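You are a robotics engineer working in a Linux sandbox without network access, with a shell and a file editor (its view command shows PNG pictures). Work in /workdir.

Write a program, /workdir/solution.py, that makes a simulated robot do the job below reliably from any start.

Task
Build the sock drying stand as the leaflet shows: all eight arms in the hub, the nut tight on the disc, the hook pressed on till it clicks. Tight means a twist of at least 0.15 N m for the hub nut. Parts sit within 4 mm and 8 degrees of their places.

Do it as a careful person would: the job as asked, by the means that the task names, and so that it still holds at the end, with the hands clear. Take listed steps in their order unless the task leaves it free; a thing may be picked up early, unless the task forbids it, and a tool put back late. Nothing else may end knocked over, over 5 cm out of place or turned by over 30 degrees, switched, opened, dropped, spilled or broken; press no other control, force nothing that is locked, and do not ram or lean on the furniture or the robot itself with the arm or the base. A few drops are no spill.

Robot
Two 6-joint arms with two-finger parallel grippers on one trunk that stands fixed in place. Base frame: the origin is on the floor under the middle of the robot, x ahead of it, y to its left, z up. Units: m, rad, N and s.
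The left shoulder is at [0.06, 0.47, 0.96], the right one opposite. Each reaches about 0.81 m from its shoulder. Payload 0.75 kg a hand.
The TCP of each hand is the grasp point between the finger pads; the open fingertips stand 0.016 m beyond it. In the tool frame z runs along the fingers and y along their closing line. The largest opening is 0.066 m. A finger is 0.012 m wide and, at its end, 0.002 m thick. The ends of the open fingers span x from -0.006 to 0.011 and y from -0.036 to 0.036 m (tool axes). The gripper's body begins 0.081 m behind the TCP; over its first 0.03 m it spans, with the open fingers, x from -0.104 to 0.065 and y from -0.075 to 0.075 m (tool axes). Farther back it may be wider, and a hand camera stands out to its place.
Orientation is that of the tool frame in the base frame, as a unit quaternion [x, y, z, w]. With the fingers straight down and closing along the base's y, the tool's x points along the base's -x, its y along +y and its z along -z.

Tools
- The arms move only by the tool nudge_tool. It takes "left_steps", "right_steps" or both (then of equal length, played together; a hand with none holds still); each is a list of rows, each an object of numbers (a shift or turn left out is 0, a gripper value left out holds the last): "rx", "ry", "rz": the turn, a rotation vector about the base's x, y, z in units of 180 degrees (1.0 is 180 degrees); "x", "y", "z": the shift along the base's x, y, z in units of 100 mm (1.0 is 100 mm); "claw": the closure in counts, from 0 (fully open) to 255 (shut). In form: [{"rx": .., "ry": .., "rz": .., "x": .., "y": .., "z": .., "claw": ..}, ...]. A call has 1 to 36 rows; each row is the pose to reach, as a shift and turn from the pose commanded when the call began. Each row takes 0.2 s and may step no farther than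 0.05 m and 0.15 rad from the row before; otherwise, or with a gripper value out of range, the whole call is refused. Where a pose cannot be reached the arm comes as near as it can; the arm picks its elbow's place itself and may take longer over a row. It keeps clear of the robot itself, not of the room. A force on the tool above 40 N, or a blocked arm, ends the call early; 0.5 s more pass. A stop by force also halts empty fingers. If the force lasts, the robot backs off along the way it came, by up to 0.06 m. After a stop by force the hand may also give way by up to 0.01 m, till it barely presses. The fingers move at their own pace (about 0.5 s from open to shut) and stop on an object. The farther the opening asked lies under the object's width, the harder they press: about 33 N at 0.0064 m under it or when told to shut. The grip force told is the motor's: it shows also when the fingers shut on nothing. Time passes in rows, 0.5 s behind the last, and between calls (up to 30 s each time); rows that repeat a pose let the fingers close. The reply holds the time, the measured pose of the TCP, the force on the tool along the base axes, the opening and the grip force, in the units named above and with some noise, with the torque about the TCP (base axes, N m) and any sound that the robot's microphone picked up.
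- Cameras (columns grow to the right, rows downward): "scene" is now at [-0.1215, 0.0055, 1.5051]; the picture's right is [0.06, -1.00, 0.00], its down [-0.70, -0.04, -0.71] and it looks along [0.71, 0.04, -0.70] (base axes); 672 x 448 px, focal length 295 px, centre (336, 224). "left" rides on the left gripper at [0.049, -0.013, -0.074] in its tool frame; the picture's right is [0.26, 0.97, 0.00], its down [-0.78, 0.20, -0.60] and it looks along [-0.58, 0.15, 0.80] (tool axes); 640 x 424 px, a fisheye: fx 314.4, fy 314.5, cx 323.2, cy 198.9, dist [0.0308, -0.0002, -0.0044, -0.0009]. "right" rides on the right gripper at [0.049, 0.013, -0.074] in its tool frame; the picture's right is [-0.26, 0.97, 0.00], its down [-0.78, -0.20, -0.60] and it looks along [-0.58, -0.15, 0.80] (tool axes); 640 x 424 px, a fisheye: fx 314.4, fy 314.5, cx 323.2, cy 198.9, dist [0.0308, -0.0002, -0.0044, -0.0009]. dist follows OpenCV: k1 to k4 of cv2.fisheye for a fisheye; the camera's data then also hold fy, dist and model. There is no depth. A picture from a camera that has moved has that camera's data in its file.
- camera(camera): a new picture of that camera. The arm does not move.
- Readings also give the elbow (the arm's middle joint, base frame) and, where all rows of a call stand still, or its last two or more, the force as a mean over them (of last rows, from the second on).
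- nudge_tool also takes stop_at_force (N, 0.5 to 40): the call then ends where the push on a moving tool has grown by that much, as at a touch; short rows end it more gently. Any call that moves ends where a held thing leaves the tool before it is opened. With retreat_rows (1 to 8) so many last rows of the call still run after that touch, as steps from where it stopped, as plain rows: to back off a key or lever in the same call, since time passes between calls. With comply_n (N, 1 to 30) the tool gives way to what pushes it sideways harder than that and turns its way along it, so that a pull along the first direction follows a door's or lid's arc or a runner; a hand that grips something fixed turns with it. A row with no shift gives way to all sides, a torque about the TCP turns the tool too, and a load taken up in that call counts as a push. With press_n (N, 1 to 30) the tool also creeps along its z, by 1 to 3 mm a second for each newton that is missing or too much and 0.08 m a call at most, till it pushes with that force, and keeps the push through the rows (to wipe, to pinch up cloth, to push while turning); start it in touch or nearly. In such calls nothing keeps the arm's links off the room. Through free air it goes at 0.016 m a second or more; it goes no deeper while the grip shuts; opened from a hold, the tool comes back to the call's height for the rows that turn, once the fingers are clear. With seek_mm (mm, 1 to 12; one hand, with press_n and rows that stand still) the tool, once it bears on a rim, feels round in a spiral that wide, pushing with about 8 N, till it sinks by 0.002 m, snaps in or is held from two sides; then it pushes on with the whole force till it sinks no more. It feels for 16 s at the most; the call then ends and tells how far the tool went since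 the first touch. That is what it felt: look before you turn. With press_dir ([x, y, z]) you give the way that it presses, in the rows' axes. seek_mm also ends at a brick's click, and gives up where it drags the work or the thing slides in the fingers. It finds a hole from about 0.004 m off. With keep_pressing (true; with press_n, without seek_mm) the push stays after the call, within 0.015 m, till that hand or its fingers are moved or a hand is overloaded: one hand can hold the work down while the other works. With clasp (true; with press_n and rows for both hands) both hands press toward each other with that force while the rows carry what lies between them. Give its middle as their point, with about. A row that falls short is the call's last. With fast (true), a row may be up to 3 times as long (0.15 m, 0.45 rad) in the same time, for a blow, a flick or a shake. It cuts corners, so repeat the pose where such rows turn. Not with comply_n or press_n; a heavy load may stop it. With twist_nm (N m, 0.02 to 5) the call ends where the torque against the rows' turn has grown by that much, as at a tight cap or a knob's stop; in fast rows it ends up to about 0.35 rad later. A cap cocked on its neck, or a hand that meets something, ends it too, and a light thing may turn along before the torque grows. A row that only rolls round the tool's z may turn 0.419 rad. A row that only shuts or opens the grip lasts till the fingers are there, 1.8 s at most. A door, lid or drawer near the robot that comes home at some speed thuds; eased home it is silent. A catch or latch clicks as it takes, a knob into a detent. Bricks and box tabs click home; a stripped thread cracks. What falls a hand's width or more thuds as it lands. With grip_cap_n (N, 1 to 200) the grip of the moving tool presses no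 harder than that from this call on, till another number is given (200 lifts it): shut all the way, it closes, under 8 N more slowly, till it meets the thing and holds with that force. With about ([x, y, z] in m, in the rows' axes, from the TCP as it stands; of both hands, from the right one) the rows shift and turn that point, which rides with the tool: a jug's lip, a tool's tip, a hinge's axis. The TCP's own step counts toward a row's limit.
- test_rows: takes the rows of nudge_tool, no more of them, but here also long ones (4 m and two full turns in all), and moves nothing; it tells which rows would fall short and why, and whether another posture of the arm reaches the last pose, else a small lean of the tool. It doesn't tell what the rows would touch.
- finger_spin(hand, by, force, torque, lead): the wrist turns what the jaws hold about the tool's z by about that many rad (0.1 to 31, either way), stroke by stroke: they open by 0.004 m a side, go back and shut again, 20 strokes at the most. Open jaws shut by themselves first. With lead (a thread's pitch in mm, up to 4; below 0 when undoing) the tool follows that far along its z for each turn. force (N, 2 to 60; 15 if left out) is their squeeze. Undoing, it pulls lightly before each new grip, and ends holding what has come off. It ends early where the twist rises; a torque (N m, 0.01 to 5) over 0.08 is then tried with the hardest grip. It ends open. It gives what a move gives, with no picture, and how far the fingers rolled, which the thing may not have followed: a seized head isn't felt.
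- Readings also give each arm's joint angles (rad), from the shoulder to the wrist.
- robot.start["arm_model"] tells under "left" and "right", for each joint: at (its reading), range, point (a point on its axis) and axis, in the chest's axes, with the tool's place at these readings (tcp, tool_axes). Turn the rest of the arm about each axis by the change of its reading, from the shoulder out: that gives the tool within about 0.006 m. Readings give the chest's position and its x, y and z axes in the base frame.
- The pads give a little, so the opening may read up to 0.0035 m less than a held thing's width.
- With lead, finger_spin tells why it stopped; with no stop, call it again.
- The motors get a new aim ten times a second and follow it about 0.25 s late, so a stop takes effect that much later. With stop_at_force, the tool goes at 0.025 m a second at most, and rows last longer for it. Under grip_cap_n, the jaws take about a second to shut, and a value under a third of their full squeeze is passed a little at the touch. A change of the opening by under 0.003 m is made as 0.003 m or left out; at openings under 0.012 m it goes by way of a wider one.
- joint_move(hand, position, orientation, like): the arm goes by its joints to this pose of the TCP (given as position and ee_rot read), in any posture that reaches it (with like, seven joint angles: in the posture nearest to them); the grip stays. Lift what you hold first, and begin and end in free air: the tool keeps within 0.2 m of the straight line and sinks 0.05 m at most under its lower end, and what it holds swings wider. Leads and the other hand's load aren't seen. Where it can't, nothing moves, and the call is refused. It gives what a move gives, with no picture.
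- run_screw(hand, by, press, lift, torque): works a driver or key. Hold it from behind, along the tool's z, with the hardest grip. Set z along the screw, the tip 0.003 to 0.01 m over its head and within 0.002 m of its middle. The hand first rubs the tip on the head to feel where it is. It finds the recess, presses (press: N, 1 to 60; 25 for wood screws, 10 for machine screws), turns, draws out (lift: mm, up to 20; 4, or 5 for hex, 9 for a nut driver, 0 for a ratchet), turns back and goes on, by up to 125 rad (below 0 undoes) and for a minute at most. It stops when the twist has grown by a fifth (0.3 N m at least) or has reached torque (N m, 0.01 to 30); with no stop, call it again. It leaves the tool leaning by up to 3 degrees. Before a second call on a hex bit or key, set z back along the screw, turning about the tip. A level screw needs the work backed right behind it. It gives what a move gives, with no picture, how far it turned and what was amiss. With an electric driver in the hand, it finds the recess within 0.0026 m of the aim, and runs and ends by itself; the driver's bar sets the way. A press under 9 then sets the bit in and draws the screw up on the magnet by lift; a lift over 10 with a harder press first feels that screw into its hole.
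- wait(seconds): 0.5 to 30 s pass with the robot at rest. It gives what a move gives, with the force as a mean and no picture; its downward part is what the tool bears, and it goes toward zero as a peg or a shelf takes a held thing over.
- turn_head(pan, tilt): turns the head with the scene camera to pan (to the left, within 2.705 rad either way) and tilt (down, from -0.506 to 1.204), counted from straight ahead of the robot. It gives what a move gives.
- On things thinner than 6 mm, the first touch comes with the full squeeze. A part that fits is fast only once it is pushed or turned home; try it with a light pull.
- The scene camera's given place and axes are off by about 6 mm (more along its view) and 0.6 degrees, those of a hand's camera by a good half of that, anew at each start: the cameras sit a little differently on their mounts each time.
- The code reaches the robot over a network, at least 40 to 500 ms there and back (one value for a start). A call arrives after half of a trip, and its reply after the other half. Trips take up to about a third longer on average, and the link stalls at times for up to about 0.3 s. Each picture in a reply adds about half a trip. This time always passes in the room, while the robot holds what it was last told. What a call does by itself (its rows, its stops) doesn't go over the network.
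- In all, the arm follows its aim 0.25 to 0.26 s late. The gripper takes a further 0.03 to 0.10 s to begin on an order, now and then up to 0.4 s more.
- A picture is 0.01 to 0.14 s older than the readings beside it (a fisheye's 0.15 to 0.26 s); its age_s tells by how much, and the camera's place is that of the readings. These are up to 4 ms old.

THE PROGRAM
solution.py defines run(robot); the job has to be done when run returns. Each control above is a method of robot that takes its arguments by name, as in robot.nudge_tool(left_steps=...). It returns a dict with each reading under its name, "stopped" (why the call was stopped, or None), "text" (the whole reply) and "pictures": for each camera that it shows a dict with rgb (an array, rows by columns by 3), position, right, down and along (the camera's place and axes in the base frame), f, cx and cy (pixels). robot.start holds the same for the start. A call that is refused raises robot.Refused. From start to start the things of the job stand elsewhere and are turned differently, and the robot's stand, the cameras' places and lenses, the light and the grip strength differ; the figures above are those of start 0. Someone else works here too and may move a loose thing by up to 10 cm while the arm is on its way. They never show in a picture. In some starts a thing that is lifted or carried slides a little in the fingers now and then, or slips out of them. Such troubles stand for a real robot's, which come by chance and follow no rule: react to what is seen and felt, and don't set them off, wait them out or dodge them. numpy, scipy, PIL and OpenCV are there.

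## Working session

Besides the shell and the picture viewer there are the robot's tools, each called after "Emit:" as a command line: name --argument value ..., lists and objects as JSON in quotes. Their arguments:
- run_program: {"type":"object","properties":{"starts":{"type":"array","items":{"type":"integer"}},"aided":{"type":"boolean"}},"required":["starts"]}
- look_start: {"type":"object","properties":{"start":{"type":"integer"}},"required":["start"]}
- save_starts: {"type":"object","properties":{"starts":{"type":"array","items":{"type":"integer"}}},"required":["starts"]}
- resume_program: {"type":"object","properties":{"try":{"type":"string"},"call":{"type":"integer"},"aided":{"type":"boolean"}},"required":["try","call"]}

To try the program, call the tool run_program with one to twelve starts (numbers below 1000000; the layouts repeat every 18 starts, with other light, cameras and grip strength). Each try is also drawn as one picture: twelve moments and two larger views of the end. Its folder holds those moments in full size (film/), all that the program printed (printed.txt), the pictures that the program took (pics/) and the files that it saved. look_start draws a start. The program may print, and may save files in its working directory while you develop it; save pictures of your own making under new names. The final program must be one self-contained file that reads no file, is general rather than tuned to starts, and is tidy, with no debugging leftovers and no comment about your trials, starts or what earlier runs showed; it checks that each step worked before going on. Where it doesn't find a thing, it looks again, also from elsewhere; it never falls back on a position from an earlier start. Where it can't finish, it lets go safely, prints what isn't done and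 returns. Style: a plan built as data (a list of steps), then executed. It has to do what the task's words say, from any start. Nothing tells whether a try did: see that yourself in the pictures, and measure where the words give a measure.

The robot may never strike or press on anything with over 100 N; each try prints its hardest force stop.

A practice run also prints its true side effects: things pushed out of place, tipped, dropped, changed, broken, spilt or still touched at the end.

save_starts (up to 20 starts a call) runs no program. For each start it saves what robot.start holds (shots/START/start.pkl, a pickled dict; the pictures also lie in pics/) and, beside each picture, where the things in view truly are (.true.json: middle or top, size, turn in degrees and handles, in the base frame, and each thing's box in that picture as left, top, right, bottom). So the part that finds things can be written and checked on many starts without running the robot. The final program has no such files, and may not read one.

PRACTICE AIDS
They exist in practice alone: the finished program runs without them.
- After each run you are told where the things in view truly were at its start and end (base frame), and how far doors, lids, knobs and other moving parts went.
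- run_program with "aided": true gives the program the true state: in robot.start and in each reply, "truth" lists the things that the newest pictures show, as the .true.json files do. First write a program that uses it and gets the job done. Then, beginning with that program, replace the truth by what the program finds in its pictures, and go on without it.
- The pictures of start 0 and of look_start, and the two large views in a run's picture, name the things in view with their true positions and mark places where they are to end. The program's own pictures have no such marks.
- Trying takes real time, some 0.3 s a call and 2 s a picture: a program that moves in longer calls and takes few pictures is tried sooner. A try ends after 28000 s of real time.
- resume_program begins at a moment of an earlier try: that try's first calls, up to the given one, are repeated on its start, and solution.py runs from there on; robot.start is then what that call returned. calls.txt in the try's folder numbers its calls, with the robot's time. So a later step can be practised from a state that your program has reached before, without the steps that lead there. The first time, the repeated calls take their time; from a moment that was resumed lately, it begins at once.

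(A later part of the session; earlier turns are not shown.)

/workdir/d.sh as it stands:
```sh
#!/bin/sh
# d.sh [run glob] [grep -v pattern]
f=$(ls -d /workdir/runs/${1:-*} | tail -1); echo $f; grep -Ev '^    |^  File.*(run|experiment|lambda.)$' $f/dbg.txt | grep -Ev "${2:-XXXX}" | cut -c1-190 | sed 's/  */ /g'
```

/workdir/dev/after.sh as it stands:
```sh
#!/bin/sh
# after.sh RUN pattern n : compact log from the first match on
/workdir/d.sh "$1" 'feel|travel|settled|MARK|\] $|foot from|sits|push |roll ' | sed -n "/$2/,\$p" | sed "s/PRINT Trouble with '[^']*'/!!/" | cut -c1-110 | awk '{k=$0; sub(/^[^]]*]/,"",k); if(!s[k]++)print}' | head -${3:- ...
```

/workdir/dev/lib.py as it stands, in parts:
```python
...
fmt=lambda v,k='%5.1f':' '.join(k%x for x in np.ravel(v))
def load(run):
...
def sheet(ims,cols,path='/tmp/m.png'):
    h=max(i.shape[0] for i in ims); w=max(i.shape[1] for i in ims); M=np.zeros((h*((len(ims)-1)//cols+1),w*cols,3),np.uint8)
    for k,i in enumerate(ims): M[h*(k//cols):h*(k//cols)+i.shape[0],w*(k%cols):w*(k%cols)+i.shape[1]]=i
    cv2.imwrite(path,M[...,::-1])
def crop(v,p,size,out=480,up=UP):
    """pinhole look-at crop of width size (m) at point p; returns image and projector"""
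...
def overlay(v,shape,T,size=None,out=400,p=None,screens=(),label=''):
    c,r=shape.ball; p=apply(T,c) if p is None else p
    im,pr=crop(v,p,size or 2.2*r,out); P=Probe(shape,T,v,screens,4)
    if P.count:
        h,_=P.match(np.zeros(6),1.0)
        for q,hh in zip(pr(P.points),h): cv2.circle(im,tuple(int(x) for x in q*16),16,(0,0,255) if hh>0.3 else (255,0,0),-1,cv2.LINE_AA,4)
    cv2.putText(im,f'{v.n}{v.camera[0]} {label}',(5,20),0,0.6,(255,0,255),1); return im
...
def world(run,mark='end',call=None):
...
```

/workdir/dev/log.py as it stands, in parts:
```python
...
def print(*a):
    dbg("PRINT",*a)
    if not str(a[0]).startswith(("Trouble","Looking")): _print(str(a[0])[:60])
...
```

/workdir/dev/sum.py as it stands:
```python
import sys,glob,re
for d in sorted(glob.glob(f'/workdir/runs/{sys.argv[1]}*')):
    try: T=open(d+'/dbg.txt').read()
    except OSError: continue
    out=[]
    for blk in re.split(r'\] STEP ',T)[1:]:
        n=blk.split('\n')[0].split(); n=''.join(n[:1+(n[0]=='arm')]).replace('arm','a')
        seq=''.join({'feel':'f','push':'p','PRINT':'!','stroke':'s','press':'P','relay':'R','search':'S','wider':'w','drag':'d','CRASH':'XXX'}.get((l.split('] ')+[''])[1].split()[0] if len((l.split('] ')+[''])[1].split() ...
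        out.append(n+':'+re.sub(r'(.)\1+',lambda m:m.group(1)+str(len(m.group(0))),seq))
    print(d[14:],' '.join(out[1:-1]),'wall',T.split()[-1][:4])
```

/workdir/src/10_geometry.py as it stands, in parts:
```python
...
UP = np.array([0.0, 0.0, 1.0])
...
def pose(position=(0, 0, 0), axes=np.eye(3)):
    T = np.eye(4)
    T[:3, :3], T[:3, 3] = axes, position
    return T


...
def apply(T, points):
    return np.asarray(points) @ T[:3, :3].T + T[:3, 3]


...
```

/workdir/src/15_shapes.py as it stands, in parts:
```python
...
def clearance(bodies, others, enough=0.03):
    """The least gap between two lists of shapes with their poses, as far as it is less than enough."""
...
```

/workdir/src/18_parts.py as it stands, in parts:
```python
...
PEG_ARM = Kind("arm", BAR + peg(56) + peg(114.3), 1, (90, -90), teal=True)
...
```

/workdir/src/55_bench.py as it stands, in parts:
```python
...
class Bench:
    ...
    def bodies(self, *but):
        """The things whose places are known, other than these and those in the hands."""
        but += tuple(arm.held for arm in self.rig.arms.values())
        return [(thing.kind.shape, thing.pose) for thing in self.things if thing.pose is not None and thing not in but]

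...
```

Emit:
run_program --starts '[22,24,28,29,30,31,32,33,34,35]' --aided true

```text
start 22: the program did not end by itself; ended at 108 s after 68 calls; force stops 0; side effects: none; picture: runs/031_start22/film.png
truly, at the start (base frame, m): sock stand foot middle [0.482, 0.059, 0.774], turned 99.0 degrees; square pole middle [0.539, -0.311, 0.827], turned -91.0 degrees; sock stand hub middle [0.276, -0.286, 0.792], turned -176.0 degrees; peg arm middle [0.402, 0.432, 0.788], turned -108.0 degrees; peg arm middle [0.437, 0.421, 0.788], turned -108.0 degrees; peg arm middle [0.471, 0.409, 0.788], turned -108.0 degrees; peg arm middle [0.505, 0.398, 0.788], turned -108.0 degrees; peg arm middle [0.539, 0.387, 0.788], turned -108.0 degrees; peg arm middle [0.574, 0.376, 0.788], turned -108.0 degrees; peg arm middle [0.608, 0.365, 0.788], turned -108.0 degrees; peg arm middle [0.642, 0.354, 0.788], turned -108.0 degrees; locking disc middle [0.469, -0.198, 0.757], turned 119.0 degrees; hub nut middle [0.447, -0.323, 0.766], turned -35.0 degrees; sock stand hook middle [0.4, -0.221, 0.758], turned -65.0 degrees; arm board middle [0.521, 0.389, 0.775], turned -108.0 degrees; hub board middle [0.45, -0.264, 0.758], turned -91.0 degrees
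truly, at the end (base frame, m): sock stand foot middle [0.482, 0.059, 0.774], turned 99.0 degrees; square pole middle [0.539, -0.311, 0.827], turned -91.0 degrees; sock stand hub middle [0.276, -0.286, 0.792], turned -176.0 degrees; peg arm middle [0.402, 0.432, 0.788], turned -108.0 degrees; peg arm middle [0.437, 0.421, 0.788], turned -108.0 degrees; peg arm middle [0.471, 0.409, 0.788], turned -108.0 degrees; peg arm middle [0.505, 0.398, 0.788], turned -108.0 degrees; peg arm middle [0.539, 0.387, 0.788], turned -108.0 degrees; peg arm middle [0.574, 0.376, 0.788], turned -108.0 degrees; peg arm middle [0.608, 0.365, 0.788], turned -108.0 degrees; peg arm middle [0.642, 0.354, 0.788], turned -108.0 degrees; locking disc middle [0.469, -0.198, 0.757], turned 119.0 degrees; hub nut middle [0.447, -0.323, 0.766], turned -35.0 degrees; sock stand hook middle [0.4, -0.221, 0.758], turned -65.0 degrees

start 24: the program ran to its end; ended at 1318 s after 708 calls; force stops 0; side effects: none; picture: runs/031_start24/film.png
truly, at the start (base frame, m): sock stand foot middle [0.571, -0.045, 0.765], turned -134.0 degrees; square pole middle [0.638, -0.422, 0.818], turned -77.0 degrees; sock stand hub middle [0.615, -0.351, 0.792], turned -104.0 degrees; peg arm middle [0.417, 0.183, 0.779], turned -80.0 degrees; peg arm middle [0.452, 0.189, 0.779], turned -80.0 degrees; peg arm middle [0.488, 0.195, 0.779], turned -80.0 degrees; peg arm middle [0.523, 0.202, 0.779], turned -80.0 degrees; peg arm middle [0.559, 0.208, 0.779], turned -80.0 degrees; peg arm middle [0.594, 0.214, 0.779], turned -80.0 degrees; peg arm middle [0.629, 0.221, 0.779], turned -80.0 degrees; peg arm middle [0.665, 0.227, 0.779], turned -80.0 degrees; locking disc middle [0.468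, -0.353, 0.748], turned 155.0 degrees; hub nut middle [0.369, -0.394, 0.749], turned -21.0 degrees; sock stand hook middle [0.54, -0.337, 0.75], turned 108.0 degrees; arm board middle [0.542, 0.201, 0.766], turned -80.0 degrees
truly, at the end (base frame, m): sock stand foot middle [0.37, -0.006, 0.765], turned -117.0 degrees; square pole middle [0.37, -0.006, 0.826], turned -27.0 degrees; sock stand hub middle [0.37, -0.006, 0.911], turned -27.0 degrees; peg arm middle [0.293, -0.031, 0.907], turned -162.0 degrees; peg arm middle [0.298, 0.031, 0.907], turned 152.0 degrees; peg arm middle [0.408, 0.066, 0.907], turned 62.0 degrees; peg arm middle [0.346, 0.071, 0.907], turned 107.0 degrees; peg arm middle [0.442, -0.044, 0.907], turned -28.0 degrees; peg arm middle [0.333, -0.078, 0.907], turned -118.0 degrees; peg arm middle [0.395, -0.084, 0.907], turned -73.0 degrees; peg arm middle [0.449, 0.015, 0.907], turned 15.0 degrees; locking disc middle [0.37, -0.006, 0.944], turned -32.0 degrees; hub nut middle [0.37, -0.006, 0.963], turned -175.0 degrees; sock stand hook middle [0.37, -0.006, 0.999], turned -172.0 degrees
The stand is built.

start 28: the program ran to its end; ended at 1136 s after 663 calls; force stops 0; side effects: none; picture: runs/031_start28/film.png
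truly, at the start (base frame, m): sock stand foot middle [0.476, 0.064, 0.775], turned -173.0 degrees; square pole middle [0.538, -0.276, 0.827], turned -79.0 degrees; sock stand hub middle [0.354, -0.228, 0.801], turned 24.0 degrees; peg arm middle [0.299, 0.333, 0.788], turned -95.0 degrees; peg arm middle [0.335, 0.329, 0.788], turned -95.0 degrees; peg arm middle [0.371, 0.326, 0.788], turned -95.0 degrees; peg arm middle [0.406, 0.323, 0.788], turned -95.0 degrees; peg arm middle [0.442, 0.32, 0.788], turned -95.0 degrees; peg arm middle [0.478, 0.317, 0.788], turned -95.0 degrees; peg arm middle [0.514, 0.314, 0.788], turned -95.0 degrees; peg arm middle [0.55, 0.311, 0.788], turned -95.0 degrees; locking disc middle [0.447, -0.25, 0.757], turned -31.0 degrees; hub nut middle [0.339, -0.379, 0.759], turned 87.0 degrees; sock stand hook middle [0.598, -0.249, 0.751], turned -94.0 degrees; arm board middle [0.424, 0.317, 0.775], turned -95.0 degrees; hub board middle [0.442, -0.249, 0.758], turned -79.0 degrees
truly, at the end (base frame, m): sock stand foot middle [0.386, 0.057, 0.775], turned -175.0 degrees; square pole middle [0.386, 0.056, 0.835], turned -85.0 degrees; sock stand hub middle [0.386, 0.056, 0.921], turned -85.0 degrees; peg arm middle [0.44, 0.117, 0.916], turned 48.0 degrees; peg arm middle [0.325, 0.11, 0.916], turned 139.0 degrees; peg arm middle [0.305, 0.051, 0.916], turned -176.0 degrees; peg arm middle [0.391, -0.025, 0.917], turned -87.0 degrees; peg arm middle [0.381, 0.138, 0.917], turned 93.0 degrees; peg arm middle [0.467, 0.062, 0.917], turned 3.0 degrees; peg arm middle [0.448, 0.003, 0.916], turned -41.0 degrees; peg arm middle [0.333, -0.005, 0.916], turned -131.0 degrees; locking disc middle [0.386, 0.057, 0.953], turned -45.0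 degrees; hub nut middle [0.386, 0.056, 0.973], turned -162.0 degrees; sock stand hook middle [0.386, 0.056, 1.008], turned -170.0 degrees; arm board middle [0.419, 0.319, 0.775], turned -95.0 degrees
The arm has slipped.
The stand is built.

start 29: the program ran to its end; ended at 1133 s after 740 calls; force stops 0; side effects: none; picture: runs/031_start29/film.png
truly, at the start (base frame, m): sock stand foot middle [0.486, 0.055, 0.769], turned 100.0 degrees; square pole middle [0.511, -0.359, 0.821], turned -88.0 degrees; sock stand hub middle [0.3, -0.486, 0.767], turned 165.0 degrees; peg arm middle [0.323, 0.284, 0.782], turned -81.0 degrees; peg arm middle [0.359, 0.289, 0.782], turned -81.0 degrees; peg arm middle [0.394, 0.295, 0.782], turned -81.0 degrees; peg arm middle [0.43, 0.301, 0.782], turned -81.0 degrees; peg arm middle [0.465, 0.307, 0.782], turned -81.0 degrees; peg arm middle [0.501, 0.313, 0.782], turned -81.0 degrees; peg arm middle [0.536, 0.319, 0.782], turned -81.0 degrees; peg arm middle [0.572, 0.324, 0.782], turned -81.0 degrees; locking disc middle [0.413, -0.279, 0.751], turned 35.0 degrees; hub nut middle [0.595, -0.289, 0.753], turned -44.0 degrees; sock stand hook middle [0.294, -0.29, 0.753], turned 3.0 degrees; arm board middle [0.448, 0.3, 0.769], turned -81.0 degrees; hub board middle [0.419, -0.317, 0.752], turned -88.0 degrees
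truly, at the end (base frame, m): sock stand foot middle [0.353, 0.036, 0.769], turned 91.0 degrees; square pole middle [0.353, 0.036, 0.829], turned -89.0 degrees; sock stand hub middle [0.353, 0.036, 0.915], turned 1.0 degrees; peg arm middle [0.271, 0.036, 0.91], turned -180.0 degrees; peg arm middle [0.353, 0.117, 0.91], turned 89.0 degrees; peg arm middle [0.351, -0.045, 0.91], turned -92.0 degrees; peg arm middle [0.434, 0.033, 0.91], turned -2.0 degrees; peg arm middle [0.294, 0.093, 0.91], turned 136.0 degrees; peg arm middle [0.409, -0.023, 0.91], turned -47.0 degrees; peg arm middle [0.411, 0.092, 0.91], turned 44.0 degrees; peg arm middle [0.295, -0.021, 0.91], turned -136.0 degrees; locking disc middle [0.353, 0.036, 0.947], turned -51.0 degrees; hub nut middle [0.353, 0.036, 0.966], turned -43.0 degrees; sock stand hook middle [0.352, 0.036, 1.003], turned -154.0 degrees
The stand is built.

start 30: the program ran to its end; ended at 1124 s after 676 calls; force stops 0; side effects: none; picture: runs/031_start30/film.png
truly, at the start (base frame, m): sock stand foot middle [0.366, 0.004, 0.771], turned 27.0 degrees; square pole middle [0.517, -0.328, 0.824], turned -81.0 degrees; sock stand hub middle [0.438, -0.251, 0.797], turned 55.0 degrees; peg arm middle [0.258, 0.255, 0.785], turned -91.0 degrees; peg arm middle [0.293, 0.255, 0.785], turned -91.0 degrees; peg arm middle [0.329, 0.254, 0.785], turned -91.0 degrees; peg arm middle [0.365, 0.254, 0.785], turned -91.0 degrees; peg arm middle [0.401, 0.253, 0.785], turned -91.0 degrees; peg arm middle [0.437, 0.253, 0.785], turned -91.0 degrees; peg arm middle [0.473, 0.252, 0.785], turned -91.0 degrees; peg arm middle [0.509, 0.252, 0.785], turned -91.0 degrees; locking disc middle [0.545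, -0.213, 0.752], turned 27.0 degrees; hub nut middle [0.29, -0.344, 0.757], turned 141.0 degrees; sock stand hook middle [0.296, -0.419, 0.747], turned 20.0 degrees; arm board middle [0.383, 0.249, 0.772], turned -91.0 degrees; hub board middle [0.421, -0.299, 0.755], turned -81.0 degrees
truly, at the end (base frame, m): sock stand foot middle [0.291, 0.009, 0.771], turned 14.0 degrees; square pole middle [0.291, 0.009, 0.832], turned -76.0 degrees; sock stand hub middle [0.291, 0.009, 0.917], turned 105.0 degrees; peg arm middle [0.221, 0.051, 0.913], turned 149.0 degrees; peg arm middle [0.272, 0.088, 0.913], turned 103.0 degrees; peg arm middle [0.212, -0.009, 0.913], turned -167.0 degrees; peg arm middle [0.309, -0.07, 0.913], turned -77.0 degrees; peg arm middle [0.37, 0.029, 0.913], turned 14.0 degrees; peg arm middle [0.361, -0.032, 0.913], turned -31.0 degrees; peg arm middle [0.248, -0.06, 0.913], turned -123.0 degrees; peg arm middle [0.333, 0.079, 0.913], turned 59.0 degrees; locking disc middle [0.29, 0.01, 0.95], turned 83.0 degrees; hub nut middle [0.291, 0.009, 0.969], turned -10.0 degrees; sock stand hook middle [0.29, 0.009, 1.005], turned -137.0 degrees
The arm has slipped.
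The stand is built.

start 31: the program ran to its end; ended at 847 s after 402 calls; force stops 0; side effects: sa arm3 is still touched; picture: runs/031_start31/film.png
truly, at the start (base frame, m): sock stand foot middle [0.452, -0.077, 0.773], turned -137.0 degrees; square pole middle [0.563, -0.436, 0.825], turned -104.0 degrees; sock stand hub middle [0.305, -0.457, 0.791], turned -108.0 degrees; peg arm middle [0.331, 0.2, 0.786], turned -92.0 degrees; peg arm middle [0.367, 0.199, 0.786], turned -92.0 degrees; peg arm middle [0.403, 0.198, 0.786], turned -92.0 degrees; peg arm middle [0.439, 0.197, 0.786], turned -92.0 degrees; peg arm middle [0.475, 0.196, 0.786], turned -92.0 degrees; peg arm middle [0.511, 0.195, 0.786], turned -92.0 degrees; peg arm middle [0.547, 0.194, 0.786], turned -92.0 degrees; peg arm middle [0.583, 0.193, 0.786], turned -92.0 degrees; locking disc middle [0.369, -0.334, 0.755], turned 87.0 degrees; hub nut middle [0.497, -0.32, 0.765], turned -170.0 degrees; sock stand hook middle [0.394, -0.424, 0.756], turned -60.0 degrees; arm board middle [0.457, 0.192, 0.773], turned -92.0 degrees; hub board middle [0.486, -0.371, 0.756], turned -104.0 degrees
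truly, at the end (base frame, m): sock stand foot middle [0.326, 0.027, 0.773], turned -129.0 degrees; square pole middle [0.326, 0.026, 0.833], turned -39.0 degrees; sock stand hub middle [0.327, 0.026, 0.919], turned 51.0 degrees; peg arm middle [0.378, 0.089, 0.912], turned 51.0 degrees; peg arm middle [0.277, -0.037, 0.912], turned -129.0 degrees; peg arm middle [0.39, -0.024, 0.911], turned -39.0 degrees; peg arm middle [0.435, 0.194, 0.854], turned -91.0 degrees; peg arm middle [0.471, 0.194, 0.786], turned -91.0 degrees; peg arm middle [0.507, 0.194, 0.786], turned -91.0 degrees; peg arm middle [0.543, 0.193, 0.786], turned -91.0 degrees; peg arm middle [0.579, 0.193, 0.786], turned -91.0 degrees; locking disc middle [0.367, -0.333, 0.755], turned 86.0 degrees; hub nut middle [0.496, -0.32, 0.765], turned -171.0 degrees; sock stand hook middle [0.391, -0.424, 0.756], turned -60.0 degrees; arm board middle [0.453, 0.19, 0.773], turned -91.0 degrees
The arm has slipped.
The arm has slipped.
The arm has slipped.
The arm has slipped.
Not done: arm 4 into the hub; arm 5 into the hub; arm 6 into

start 32: the program ran to its end; ended at 1162 s after 668 calls; force stops 0; side effects: none; picture: runs/031_start32/film.png
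truly, at the start (base frame, m): sock stand foot middle [0.494, 0.005, 0.772], turned 47.0 degrees; square pole middle [0.544, -0.379, 0.825], turned -97.0 degrees; sock stand hub middle [0.305, -0.254, 0.79], turned -10.0 degrees; peg arm middle [0.393, 0.269, 0.786], turned -98.0 degrees; peg arm middle [0.429, 0.264, 0.786], turned -98.0 degrees; peg arm middle [0.465, 0.259, 0.786], turned -98.0 degrees; peg arm middle [0.5, 0.254, 0.786], turned -98.0 degrees; peg arm middle [0.536, 0.248, 0.786], turned -98.0 degrees; peg arm middle [0.571, 0.243, 0.786], turned -98.0 degrees; peg arm middle [0.607, 0.238, 0.786], turned -98.0 degrees; peg arm middle [0.643, 0.233, 0.786], turned -98.0 degrees; locking disc middle [0.491, -0.263, 0.755], turned 36.0 degrees; hub nut middle [0.614, -0.335, 0.756], turned 73.0 degrees; sock stand hook middle [0.56, -0.27, 0.756], turned -3.0 degrees; arm board middle [0.517, 0.247, 0.773], turned -98.0 degrees; hub board middle [0.46, -0.324, 0.756], turned -97.0 degrees
truly, at the end (base frame, m): sock stand foot middle [0.378, 0.033, 0.772], turned 55.0 degrees; square pole middle [0.378, 0.033, 0.833], turned -35.0 degrees; sock stand hub middle [0.378, 0.033, 0.918], turned -124.0 degrees; peg arm middle [0.424, 0.1, 0.914], turned 55.0 degrees; peg arm middle [0.311, 0.08, 0.914], turned 145.0 degrees; peg arm middle [0.444, -0.014, 0.914], turned -36.0 degrees; peg arm middle [0.297, 0.019, 0.914], turned -171.0 degrees; peg arm middle [0.365, 0.114, 0.914], turned 99.0 degrees; peg arm middle [0.33, -0.033, 0.914], turned -126.0 degrees; peg arm middle [0.458, 0.047, 0.914], turned 9.0 degrees; peg arm middle [0.39, -0.047, 0.914], turned -81.0 degrees; locking disc middle [0.378, 0.033, 0.95], turned -110.0 degrees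; hub nut middle [0.378, 0.033, 0.97], turned 73.0 degrees; sock stand hook middle [0.377, 0.033, 1.006], turned -172.0 degrees
The stand is built.

start 33: the program ran to its end; ended at 1016 s after 658 calls; force stops 0; side effects: none; picture: runs/031_start33/film.png
truly, at the start (base frame, m): sock stand foot middle [0.441, -0.108, 0.784], turned 55.0 degrees; square pole middle [0.473, -0.377, 0.837], turned -99.0 degrees; sock stand hub middle [0.277, -0.349, 0.81], turned 31.0 degrees; peg arm middle [0.34, 0.206, 0.798], turned -98.0 degrees; peg arm middle [0.376, 0.201, 0.798], turned -98.0 degrees; peg arm middle [0.411, 0.196, 0.798], turned -98.0 degrees; peg arm middle [0.447, 0.191, 0.798], turned -98.0 degrees; peg arm middle [0.483, 0.186, 0.798], turned -98.0 degrees; peg arm middle [0.518, 0.181, 0.798], turned -98.0 degrees; peg arm middle [0.554, 0.176, 0.798], turned -98.0 degrees; peg arm middle [0.59, 0.171, 0.798], turned -98.0 degrees; locking disc middle [0.375, -0.33, 0.767], turned 156.0 degrees; hub nut middle [0.552, -0.406, 0.768], turned 88.0 degrees; sock stand hook middle [0.462, -0.414, 0.766], turned 37.0 degrees; hub board middle [0.391, -0.318, 0.768], turned -99.0 degrees
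truly, at the end (base frame, m): sock stand foot middle [0.324, 0.017, 0.784], turned 62.0 degrees; square pole middle [0.324, 0.016, 0.845], turned -118.0 degrees; sock stand hub middle [0.324, 0.017, 0.93], turned -117.0 degrees; peg arm middle [0.362, 0.088, 0.926], turned 62.0 degrees; peg arm middle [0.252, 0.054, 0.926], turned 152.0 degrees; peg arm middle [0.396, -0.021, 0.926], turned -28.0 degrees; peg arm middle [0.3, 0.094, 0.926], turned 107.0 degrees; peg arm middle [0.246, -0.007, 0.926], turned -163.0 degrees; peg arm middle [0.285, -0.055, 0.926], turned -119.0 degrees; peg arm middle [0.402, 0.04, 0.926], turned 16.0 degrees; peg arm middle [0.348, -0.061, 0.926], turned -74.0 degrees; locking disc middle [0.324, 0.016, 0.963], turned 174.0 degrees; hub nut middle [0.324, 0.017, 0.982], turned 2.0 degrees; sock stand hook middle [0.324, 0.016, 1.018], turned -131.0 degrees
The stand is built.

start 34: the program ran to its end; ended at 1079 s after 671 calls; force stops 0; side effects: none; picture: runs/031_start34/film.png
truly, at the start (base frame, m): sock stand foot middle [0.542, 0.059, 0.777], turned -78.0 degrees; square pole middle [0.661, -0.255, 0.83], turned -73.0 degrees; sock stand hub middle [0.55, -0.268, 0.803], turned 144.0 degrees; peg arm middle [0.351, 0.361, 0.791], turned -99.0 degrees; peg arm middle [0.387, 0.355, 0.791], turned -99.0 degrees; peg arm middle [0.422, 0.349, 0.791], turned -99.0 degrees; peg arm middle [0.458, 0.343, 0.791], turned -99.0 degrees; peg arm middle [0.493, 0.337, 0.791], turned -99.0 degrees; peg arm middle [0.529, 0.331, 0.791], turned -99.0 degrees; peg arm middle [0.565, 0.326, 0.791], turned -99.0 degrees; peg arm middle [0.6, 0.32, 0.791], turned -99.0 degrees; locking disc middle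 [0.683, -0.182, 0.758], turned 23.0 degrees; hub nut middle [0.385, -0.338, 0.761], turned 164.0 degrees; sock stand hook middle [0.608, -0.215, 0.761], turned -127.0 degrees; arm board middle [0.475, 0.336, 0.778], turned -99.0 degrees; hub board middle [0.562, -0.238, 0.761], turned -73.0 degrees
truly, at the end (base frame, m): sock stand foot middle [0.376, 0.06, 0.777], turned -83.0 degrees; square pole middle [0.376, 0.06, 0.838], turned 7.0 degrees; sock stand hub middle [0.376, 0.06, 0.923], turned 97.0 degrees; peg arm middle [0.312, 0.111, 0.919], turned 141.0 degrees; peg arm middle [0.384, -0.021, 0.919], turned -85.0 degrees; peg arm middle [0.367, 0.141, 0.919], turned 96.0 degrees; peg arm middle [0.295, 0.053, 0.919], turned -175.0 degrees; peg arm middle [0.457, 0.07, 0.919], turned 6.0 degrees; peg arm middle [0.44, 0.01, 0.919], turned -39.0 degrees; peg arm middle [0.324, -0.003, 0.919], turned -130.0 degrees; peg arm middle [0.427, 0.123, 0.919], turned 50.0 degrees; locking disc middle [0.376, 0.06, 0.956], turned 75.0 degrees; hub nut middle [0.376, 0.06, 0.975], turned 71.0 degrees; sock stand hook middle [0.375, 0.06, 1.012], turned -168.0 degrees
The stand is built.

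start 35: the program ran to its end; ended at 1002 s after 661 calls; force stops 0; side effects: none; picture: runs/031_start35/film.png
truly, at the start (base frame, m): sock stand foot middle [0.448, 0.078, 0.783], turned -37.0 degrees; square pole middle [0.506, -0.307, 0.835], turned -86.0 degrees; sock stand hub middle [0.448, -0.194, 0.809], turned -51.0 degrees; peg arm middle [0.282, 0.406, 0.796], turned -94.0 degrees; peg arm middle [0.318, 0.403, 0.796], turned -94.0 degrees; peg arm middle [0.354, 0.4, 0.796], turned -94.0 degrees; peg arm middle [0.39, 0.398, 0.796], turned -94.0 degrees; peg arm middle [0.425, 0.395, 0.796], turned -94.0 degrees; peg arm middle [0.461, 0.393, 0.796], turned -94.0 degrees; peg arm middle [0.497, 0.39, 0.796], turned -94.0 degrees; peg arm middle [0.533, 0.388, 0.796], turned -94.0 degrees; locking disc middle [0.293, -0.324, 0.765], turned 159.0 degrees; hub nut middle [0.249, -0.19, 0.767], turned -161.0 degrees; sock stand hook middle [0.398, -0.283, 0.767], turned 127.0 degrees; arm board middle [0.407, 0.392, 0.783], turned -94.0 degrees; hub board middle [0.413, -0.269, 0.766], turned -86.0 degrees
truly, at the end (base frame, m): sock stand foot middle [0.369, 0.057, 0.783], turned -44.0 degrees; square pole middle [0.369, 0.057, 0.843], turned -134.0 degrees; sock stand hub middle [0.369, 0.057, 0.929], turned -43.0 degrees; peg arm middle [0.287, 0.057, 0.924], turned -179.0 degrees; peg arm middle [0.368, 0.139, 0.924], turned 91.0 degrees; peg arm middle [0.311, 0.114, 0.924], turned 135.0 degrees; peg arm middle [0.311, 0.0, 0.924], turned -135.0 degrees; peg arm middle [0.426, 0.115, 0.924], turned 45.0 degrees; peg arm middle [0.427, 0.001, 0.924], turned -45.0 degrees; peg arm middle [0.369, -0.024, 0.924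], turned -90.0 degrees; peg arm middle [0.45, 0.058, 0.924], turned 0.0 degrees; locking disc middle [0.369, 0.057, 0.961], turned 103.0 degrees; hub nut middle [0.369, 0.057, 0.98], turned 39.0 degrees; sock stand hook middle [0.368, 0.057, 1.016], turned -165.0 degrees; arm board middle [0.403, 0.395, 0.783], turned -94.0 degrees
The stand is built.
```

```bash
cd /workdir; python3 dev/sum.py 031; ls runs/031_start22; cat runs/031_start22/printed.txt | tail -3; dmesg 2>/dev/null | tail -3; cat /sys/fs/cgroup/memory.events 2>/dev/null | tr '\n' ' '; df -h /workdir | tail -1; dev/after.sh 031_start31 'STEP arm 4' 44
```

```text
031_start24 place:d6 pole:f3p5 hub:f2p3 a1:f11p3 a2:f2p a3:wf3p a4:f2p a5:Rw2f2p2w a6:Rfp a7:f5p2 a8:f3p2 disc:wf4p2 nut:wfps13 hook:Rf3pP5 wall 2519
031_start28 place:d3 pole:f4p4 hub:f2p2 a1:f2p a2:wf2p a3:f2pw a4:f4p a5:f2p a6:!2wSwf5p2 a7:f5p2 a8:f3p2 disc:f3p nut:f6ps13 hook:f3pP6 wall 2308
031_start29 place:d4 pole:f2p3 hub:f21!f3p3 a1:wf4p a2:f11p a3:f4p a4:f2p2 a5:f4p2 a6:wf3p2 a7:wf21!f5p2 a8:f3p2 disc:f3p3 nut:wf2s13 hook:f3pP7 wall 2229
031_start30 place:d2 pole:f5p3 hub:f4p5 a1:!2f2p a2:f3p a3:f4p a4:f2p2 a5:f2p2 a6:f3p2 a7:fp2 a8:f2p2 disc:wf2p2 nut:wf2ws13 hook:wf2p2wP6 wall 2190
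031_start31 place:d6 pole:f7p4 hub:f2p2 a1:f2p a2:wf5p2 a3:!2w!2S!2w2!2S!Sf2p2 a4:!6 wall 1582
031_start32 place:d3 pole:f3p3 hub:f4p3 a1:f3p a2:f4p a3:w2f2p a4:f6p a5:f2p2 a6:f3p2 a7:f4p2 a8:f3p disc:f2p2 nut:wf4s13 hook:wf3pP6 wall 2261
031_start33 place:d5 pole:f3p4 hub:f7p4 a1:f5p a2:f3p2 a3:f3p a4:wf2p a5:fp a6:wf2p2 a7:f3p a8:f2p2 disc:f4p3 nut:f6s13 hook:!wf4pwP7 wall 2037
031_start34 place:d5 pole:f4p6 hub:f4p3 a1:f2p a2:f2p a3:f3p a4:f3p2 a5:f2p2 a6:f4p2 a7:f5p2 a8:wf5p disc:f2p2 nut:f6s13 hook:f2pP10 wall 2154
031_start35 place:d2 pole:f5p3 hub:f3p2 a1:f15p2 a2:f2p a3:f4pw a4:f2p a5:f5p a6:f2p2 a7:f2p2w a8:f3p2 disc:f11p nut:wf6s13 hook:f5pP5 wall 2054
calls.txt
film
film.png
pics
printed.txt
solution.py
/dev/vda        252G  4.0G   78G   5% /
[378 v98 801s] STEP arm 4 into the hub
[378 v98 801s] fetch arm (1.6368192993611448, 0, 87, [0, 0])
[378 v98 801s] grasp arm left lean 10 x up -0.17 skew 0 cost 0.1
[381 v99 813s] refit arm m 0.56 s 62 -4.2 -2.1 0.9 11.5 1.5 24.2 
[386 v99 821s] shut 0.0069 33.4 0.3 -0.6 0.6 -3.3 1.1 2.3
[387 v99 824s] !!: the left arm has no clear way.
[392 v99 832s] STEP hands clear
[402 v99 847s] PRINT Not done: arm 4 into the hub; arm 5 into the hub; arm 6 into the hub; arm 7 into the hub;
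[402 v99 847s] cpu 105.391094471 wall 1582.9258193969727
```

```bash
cd /workdir && dev/after.sh 031_start31 'STEP arm 3' 60 | grep -v 'm 0.[01]' | sed '/STEP arm 4/q' | cut -c1-90; dev/after.sh 031_start33 'STEP hook' 8; ./d.sh 031_start34 | grep press | cut -c1-90; cat > /tmp/a.py <<'E'
exec(open('/workdir/dev/lib.py').read())
w=world('031_start31','fail387'); a=w.arms[0]; B=a.bodies()+w.bench.load(a)
for t in w.bench.things:
    if t is not a.held:
        g=[clearance([b],[(t.kind.shape,t.pose)]) for b in B]
        if min(g)<0.025: print(t.kind.name,t.fitted,fmt(np.array(g)*1e3))
L,V,D=load('031_start31'); sheet([cv2.resize(V[n].rgb,(480,318)) for n in (59,63,66,72,80,99)],3)
E
python3 /tmp/a.py
```

```text
[248 v67 511s] STEP arm 3 into the hub
[248 v67 511s] fetch arm (0.681432678625943, 0, 101, [0, 0])
[248 v67 511s] grasp arm left lean 20 x up -0.34 skew 0 cost 0.2
[251 v68 526s] refit arm m 0.53 s 72 -1.0 1.5 1.2 2.4 7.1 -2.8 
[258 v68 537s] shut 0.0069 33.3 -0.5 0.4 -1.2 -1.4 0.2 -1.0
[259 v68 540s] TEXT ['stopped in row 9 (left hand): the held thing left the tool; the comm
[259 v68 540s] !!: stopped in row 9 (left hand): the held thing left the tool; the command
[261 v68 544s] PRINT The arm has slipped.
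[267 v71 554s] wider m 0.63 s 233 -1.7 7.9 18.6 210.9 -26.5 -33.8
[267 v71 554s] refit arm m 0.63 s 233 -1.7 7.9 18.6 210.9 -26.5 -33.8 
[267 v71 554s] fetch arm (1.020051993842926, 0, 108, [0, 0])
[267 v71 554s] grasp arm left lean 25 x up -0.42 skew 0 cost 0.4
[269 v72 559s] refit arm m 0.46 s 77 0.1 0.2 -0.1 3.7 4.9 0.5 
[274 v72 567s] shut 0.0069 32.5 -1.4 -0.8 -0.5 -1.7 5.6 -1.1
[275 v72 571s] TEXT ['stopped in row 8 (left hand): the held thing left the tool; the comm
[275 v72 571s] !!: stopped in row 8 (left hand): the held thing left the tool; the command
[283 v75 585s] refit arm m 0.43 s 169 -5.4 0.2 0.1 25.0 -21.5 -27.4 
[283 v75 585s] fetch arm (0.7150509518898029, 0, 108, [0, 0])
[285 v76 594s] refit arm m 0.43 s 66 -0.1 1.2 0.6 0.6 -9.2 1.1 
[291 v76 604s] shut 0.0069 33.3 0.2 -0.2 0.4 -1.7 2.1 -2.0
[296 v78 618s] refit arm m 0.22 s 79 -6.0 5.2 8.5 190.0 205.3 8.3 
[296 v78 618s] !!: the arm is not to be seen in the fingers.
[310 v81 651s] wider m 0.52 s 196 -1.3 9.4 1.2 24.9 -43.4 -51.4
[310 v81 651s] refit arm m 0.49 s 181 -2.1 -0.4 0.7 19.4 -40.0 -52.5 
[310 v81 651s] fetch arm (0.7031453048924353, 0, 108, [0, 0])
[312 v82 655s] wider m 0.42 s 74 1.3 17.6 0.8 2.3 12.5 2.3
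[312 v82 655s] refit arm m 0.40 s 63 -0.2 0.6 1.0 3.9 -4.3 3.3 
[317 v82 663s] shut 0.0069 33.3 0.4 -0.5 -0.4 1.3 -1.8 0.7
[342 v87 718s] refit arm m 0.22 s 106 3.7 -6.0 0.6 -30.1 29.5 7.0 
[342 v87 718s] search arm m 0.38 s 89 393.7 215.7 851.8
[342 v87 718s] fetch arm (0.3929332074815663, 0, 94, [0, 0])
[342 v87 718s] grasp arm left lean 15 x up -0.26 skew 0 cost 0.1
[344 v88 729s] refit arm m 0.29 s 58 0.6 0.2 0.2 0.1 -6.7 6.6 
[344 v88 729s] !!: the arm is not where it was.
[350 v91 742s] refit arm m 0.20 s 54 -11.4 2.3 -11.2 69.0 -6.2 -13.1 
[350 v91 742s] refit arm m 0.30 s 115 0.7 -1.0 -0.2 5.6 -30.3 22.2 
[350 v91 742s] search arm m 0.52 s 192 399.4 342.2 760.5
[350 v91 742s] fetch arm (0.41632166647621655, 0, 94, [0, 0])
[352 v92 753s] refit arm m 0.41 s 76 0.8 -1.6 -1.9 -0.0 4.7 3.2 
[357 v92 762s] shut 0.0069 33.3 0.6 -0.2 0.3 -0.6 -2.4 3.6
[362 v94 778s] refit arm m 0.46 s 114 0.3 0.4 0.5 -6.5 1.5 -15.6 
[362 v94 778s] refit hub m 0.54 s 140 0.7 -0.2 -0.7 -5.1 -2.1 7.5 
[366 v96 783s] refit arm m 0.47 s 124 -0.0 0.0 0.1 -3.3 1.8 -6.5 
[366 v96 783s] refit hub m 0.52 s 133 -0.1 0.0 -0.1 -0.4 0.4 -0.1 
[378 v98 801s] refit hub m 0.51 s 137 0.4 -0.6 0.6 4.0 8.0 2.1 
[378 v98 801s] refit arm m 0.50 s 175 0.6 -0.3 0.1 60.4 51.9 -12.3 
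[378 v98 801s] STEP arm 4 into the hub
[596 v125 917s] STEP hook pressed on till it clicks
[596 v125 917s] fetch hook None
[596 v125 917s] !!: no grip brings the hook to its place.
[603 v128 932s] refit hook m 0.70 s 119 -2.3 -1.7 -0.3 9.2 4.5 9.1 
[603 v128 932s] fetch hook (1.323299660228202, 1, 26, [0, 21])
[603 v128 932s] grasp hook right lean 70 x up -0.94 skew 0 cost 0.0
[605 v129 936s] refit hook m 0.63 s 72 0.4 -0.6 -0.2 -0.6 -5.2 2.3 
[611 v129 942s] shut 0.017 23.9 -1.3 0.4 -0.8 2.2 7.6 2.0
[617 v125 990s] STEP hook pressed on till it clicks
[658 v134 1060s] press 6 1.2 1.8 -0.3 -6.4 -2.3 0.9 [-6.1 -8.4 4.5]
[659 v134 1061s] press 9 0.5 0.3 -0.1 -6.3 -4.1 1.8 [5.6 6.1 7.9]
[660 v134 1062s] press 12 0.5 -0.7 -0.3 -7.3 -7.0 -3.2 [ 4.9 6.7 10.8]
[661 v134 1063s] press 15 0.3 -0.5 -0.5 -5.5 -1.2 1.6 [-3.5 -3.1 16. ]
[662 v134 1064s] press 18 0.7 -1.1 -0.4 -10.2 -12.2 2.2 [ 4.3 5. 15.8]
[663 v134 1066s] press 21 0.6 -1.8 -4.2 -15.8 -8.9 2.2 [ 2.2 3.1 21.9]
[664 v134 1067s] press 24 0.7 -2.6 -4.2 -20.2 -19.4 8.7 [ 0.3 2.2 16. ]
[665 v134 1068s] press 27 0.9 -2.9 -4.4 -22.6 -18.1 5.8 [ 2. 2.5 19.8]
[666 v134 1069s] press 30 0.7 -3.4 -5.4 -26.1 -25.8 12.0 [ 1.3 2.6 21.4]
[667 v134 1070s] press 33 0.2 -3.7 -5.9 -32.2 -20.7 8.1 [-6.3 -5.2 21.6]
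arm board False  30.0  30.0  30.0  30.0  30.0  19.3
arm True  30.0  30.0  30.0  30.0  30.0  11.5
```

View /tmp/m.png

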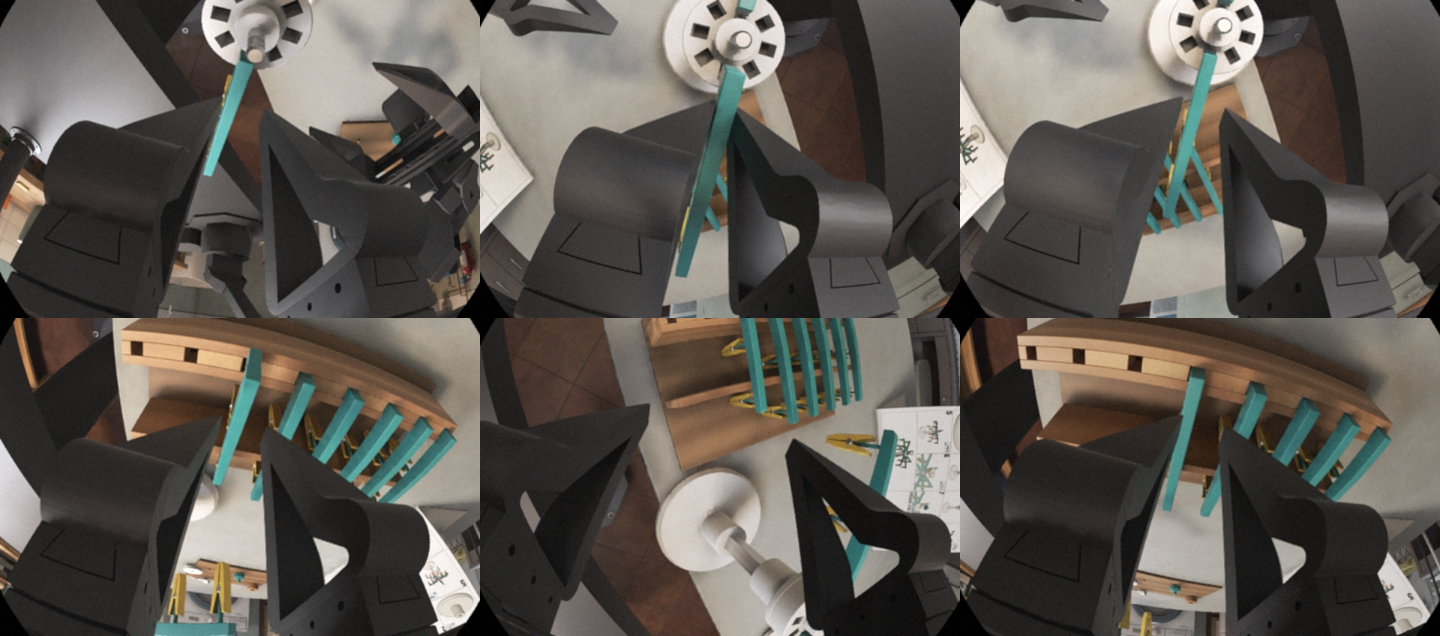

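```bash
cd /workdir && cat > /tmp/a.py <<'E'
exec(open('/workdir/dev/lib.py').read())
L,V,D=load('031_start31'); ims=[]
for n in (76,77,82,83,88,92):
    v=V[n]; F=[v.pose@T for k,T,m in v.fits if k=='arm']; ims.append(overlay(v,PEG_ARM.shape,F[-1],0.2,350))
L,V,D=load('031_start34')
for v in [v for v in V[126:] if v.camera=='left' and any(k=='hook' for k,T,m in v.fits)][-2:]:
    F=[v.pose@T for k,T,m in v.fits if k=='hook']; ims.append(crop(v,apply(F[-1],0.022*UP),0.08,350)[0])
sheet(ims,4)
E
python3 /tmp/a.py; ./d.sh 031_start31 | sed -n '/STEP arm 3/,/STEP arm 4/p' | grep 'travel left' | awk '$2=="v76"||$2=="v82"||$2=="v78"'
```

```text
[292 v76 608s] travel left [0, 4, 9, 1] -1.07 0.42 1.29 0.19 1.03 -0.45 room 7 4 1
[297 v78 622s] travel left [0, 2, 10, 1] -0.42 0.20 1.94 -0.47 0.89 1.50 room 6 8 1
[304 v78 641s] travel left [0, 1] -0.40 0.17 1.76 -0.27 1.19 1.28 room 30 30 1
[318 v82 666s] travel left [0, 4, 9, 1] -1.07 0.42 1.29 0.19 1.04 -0.45 room 10 4 1
```

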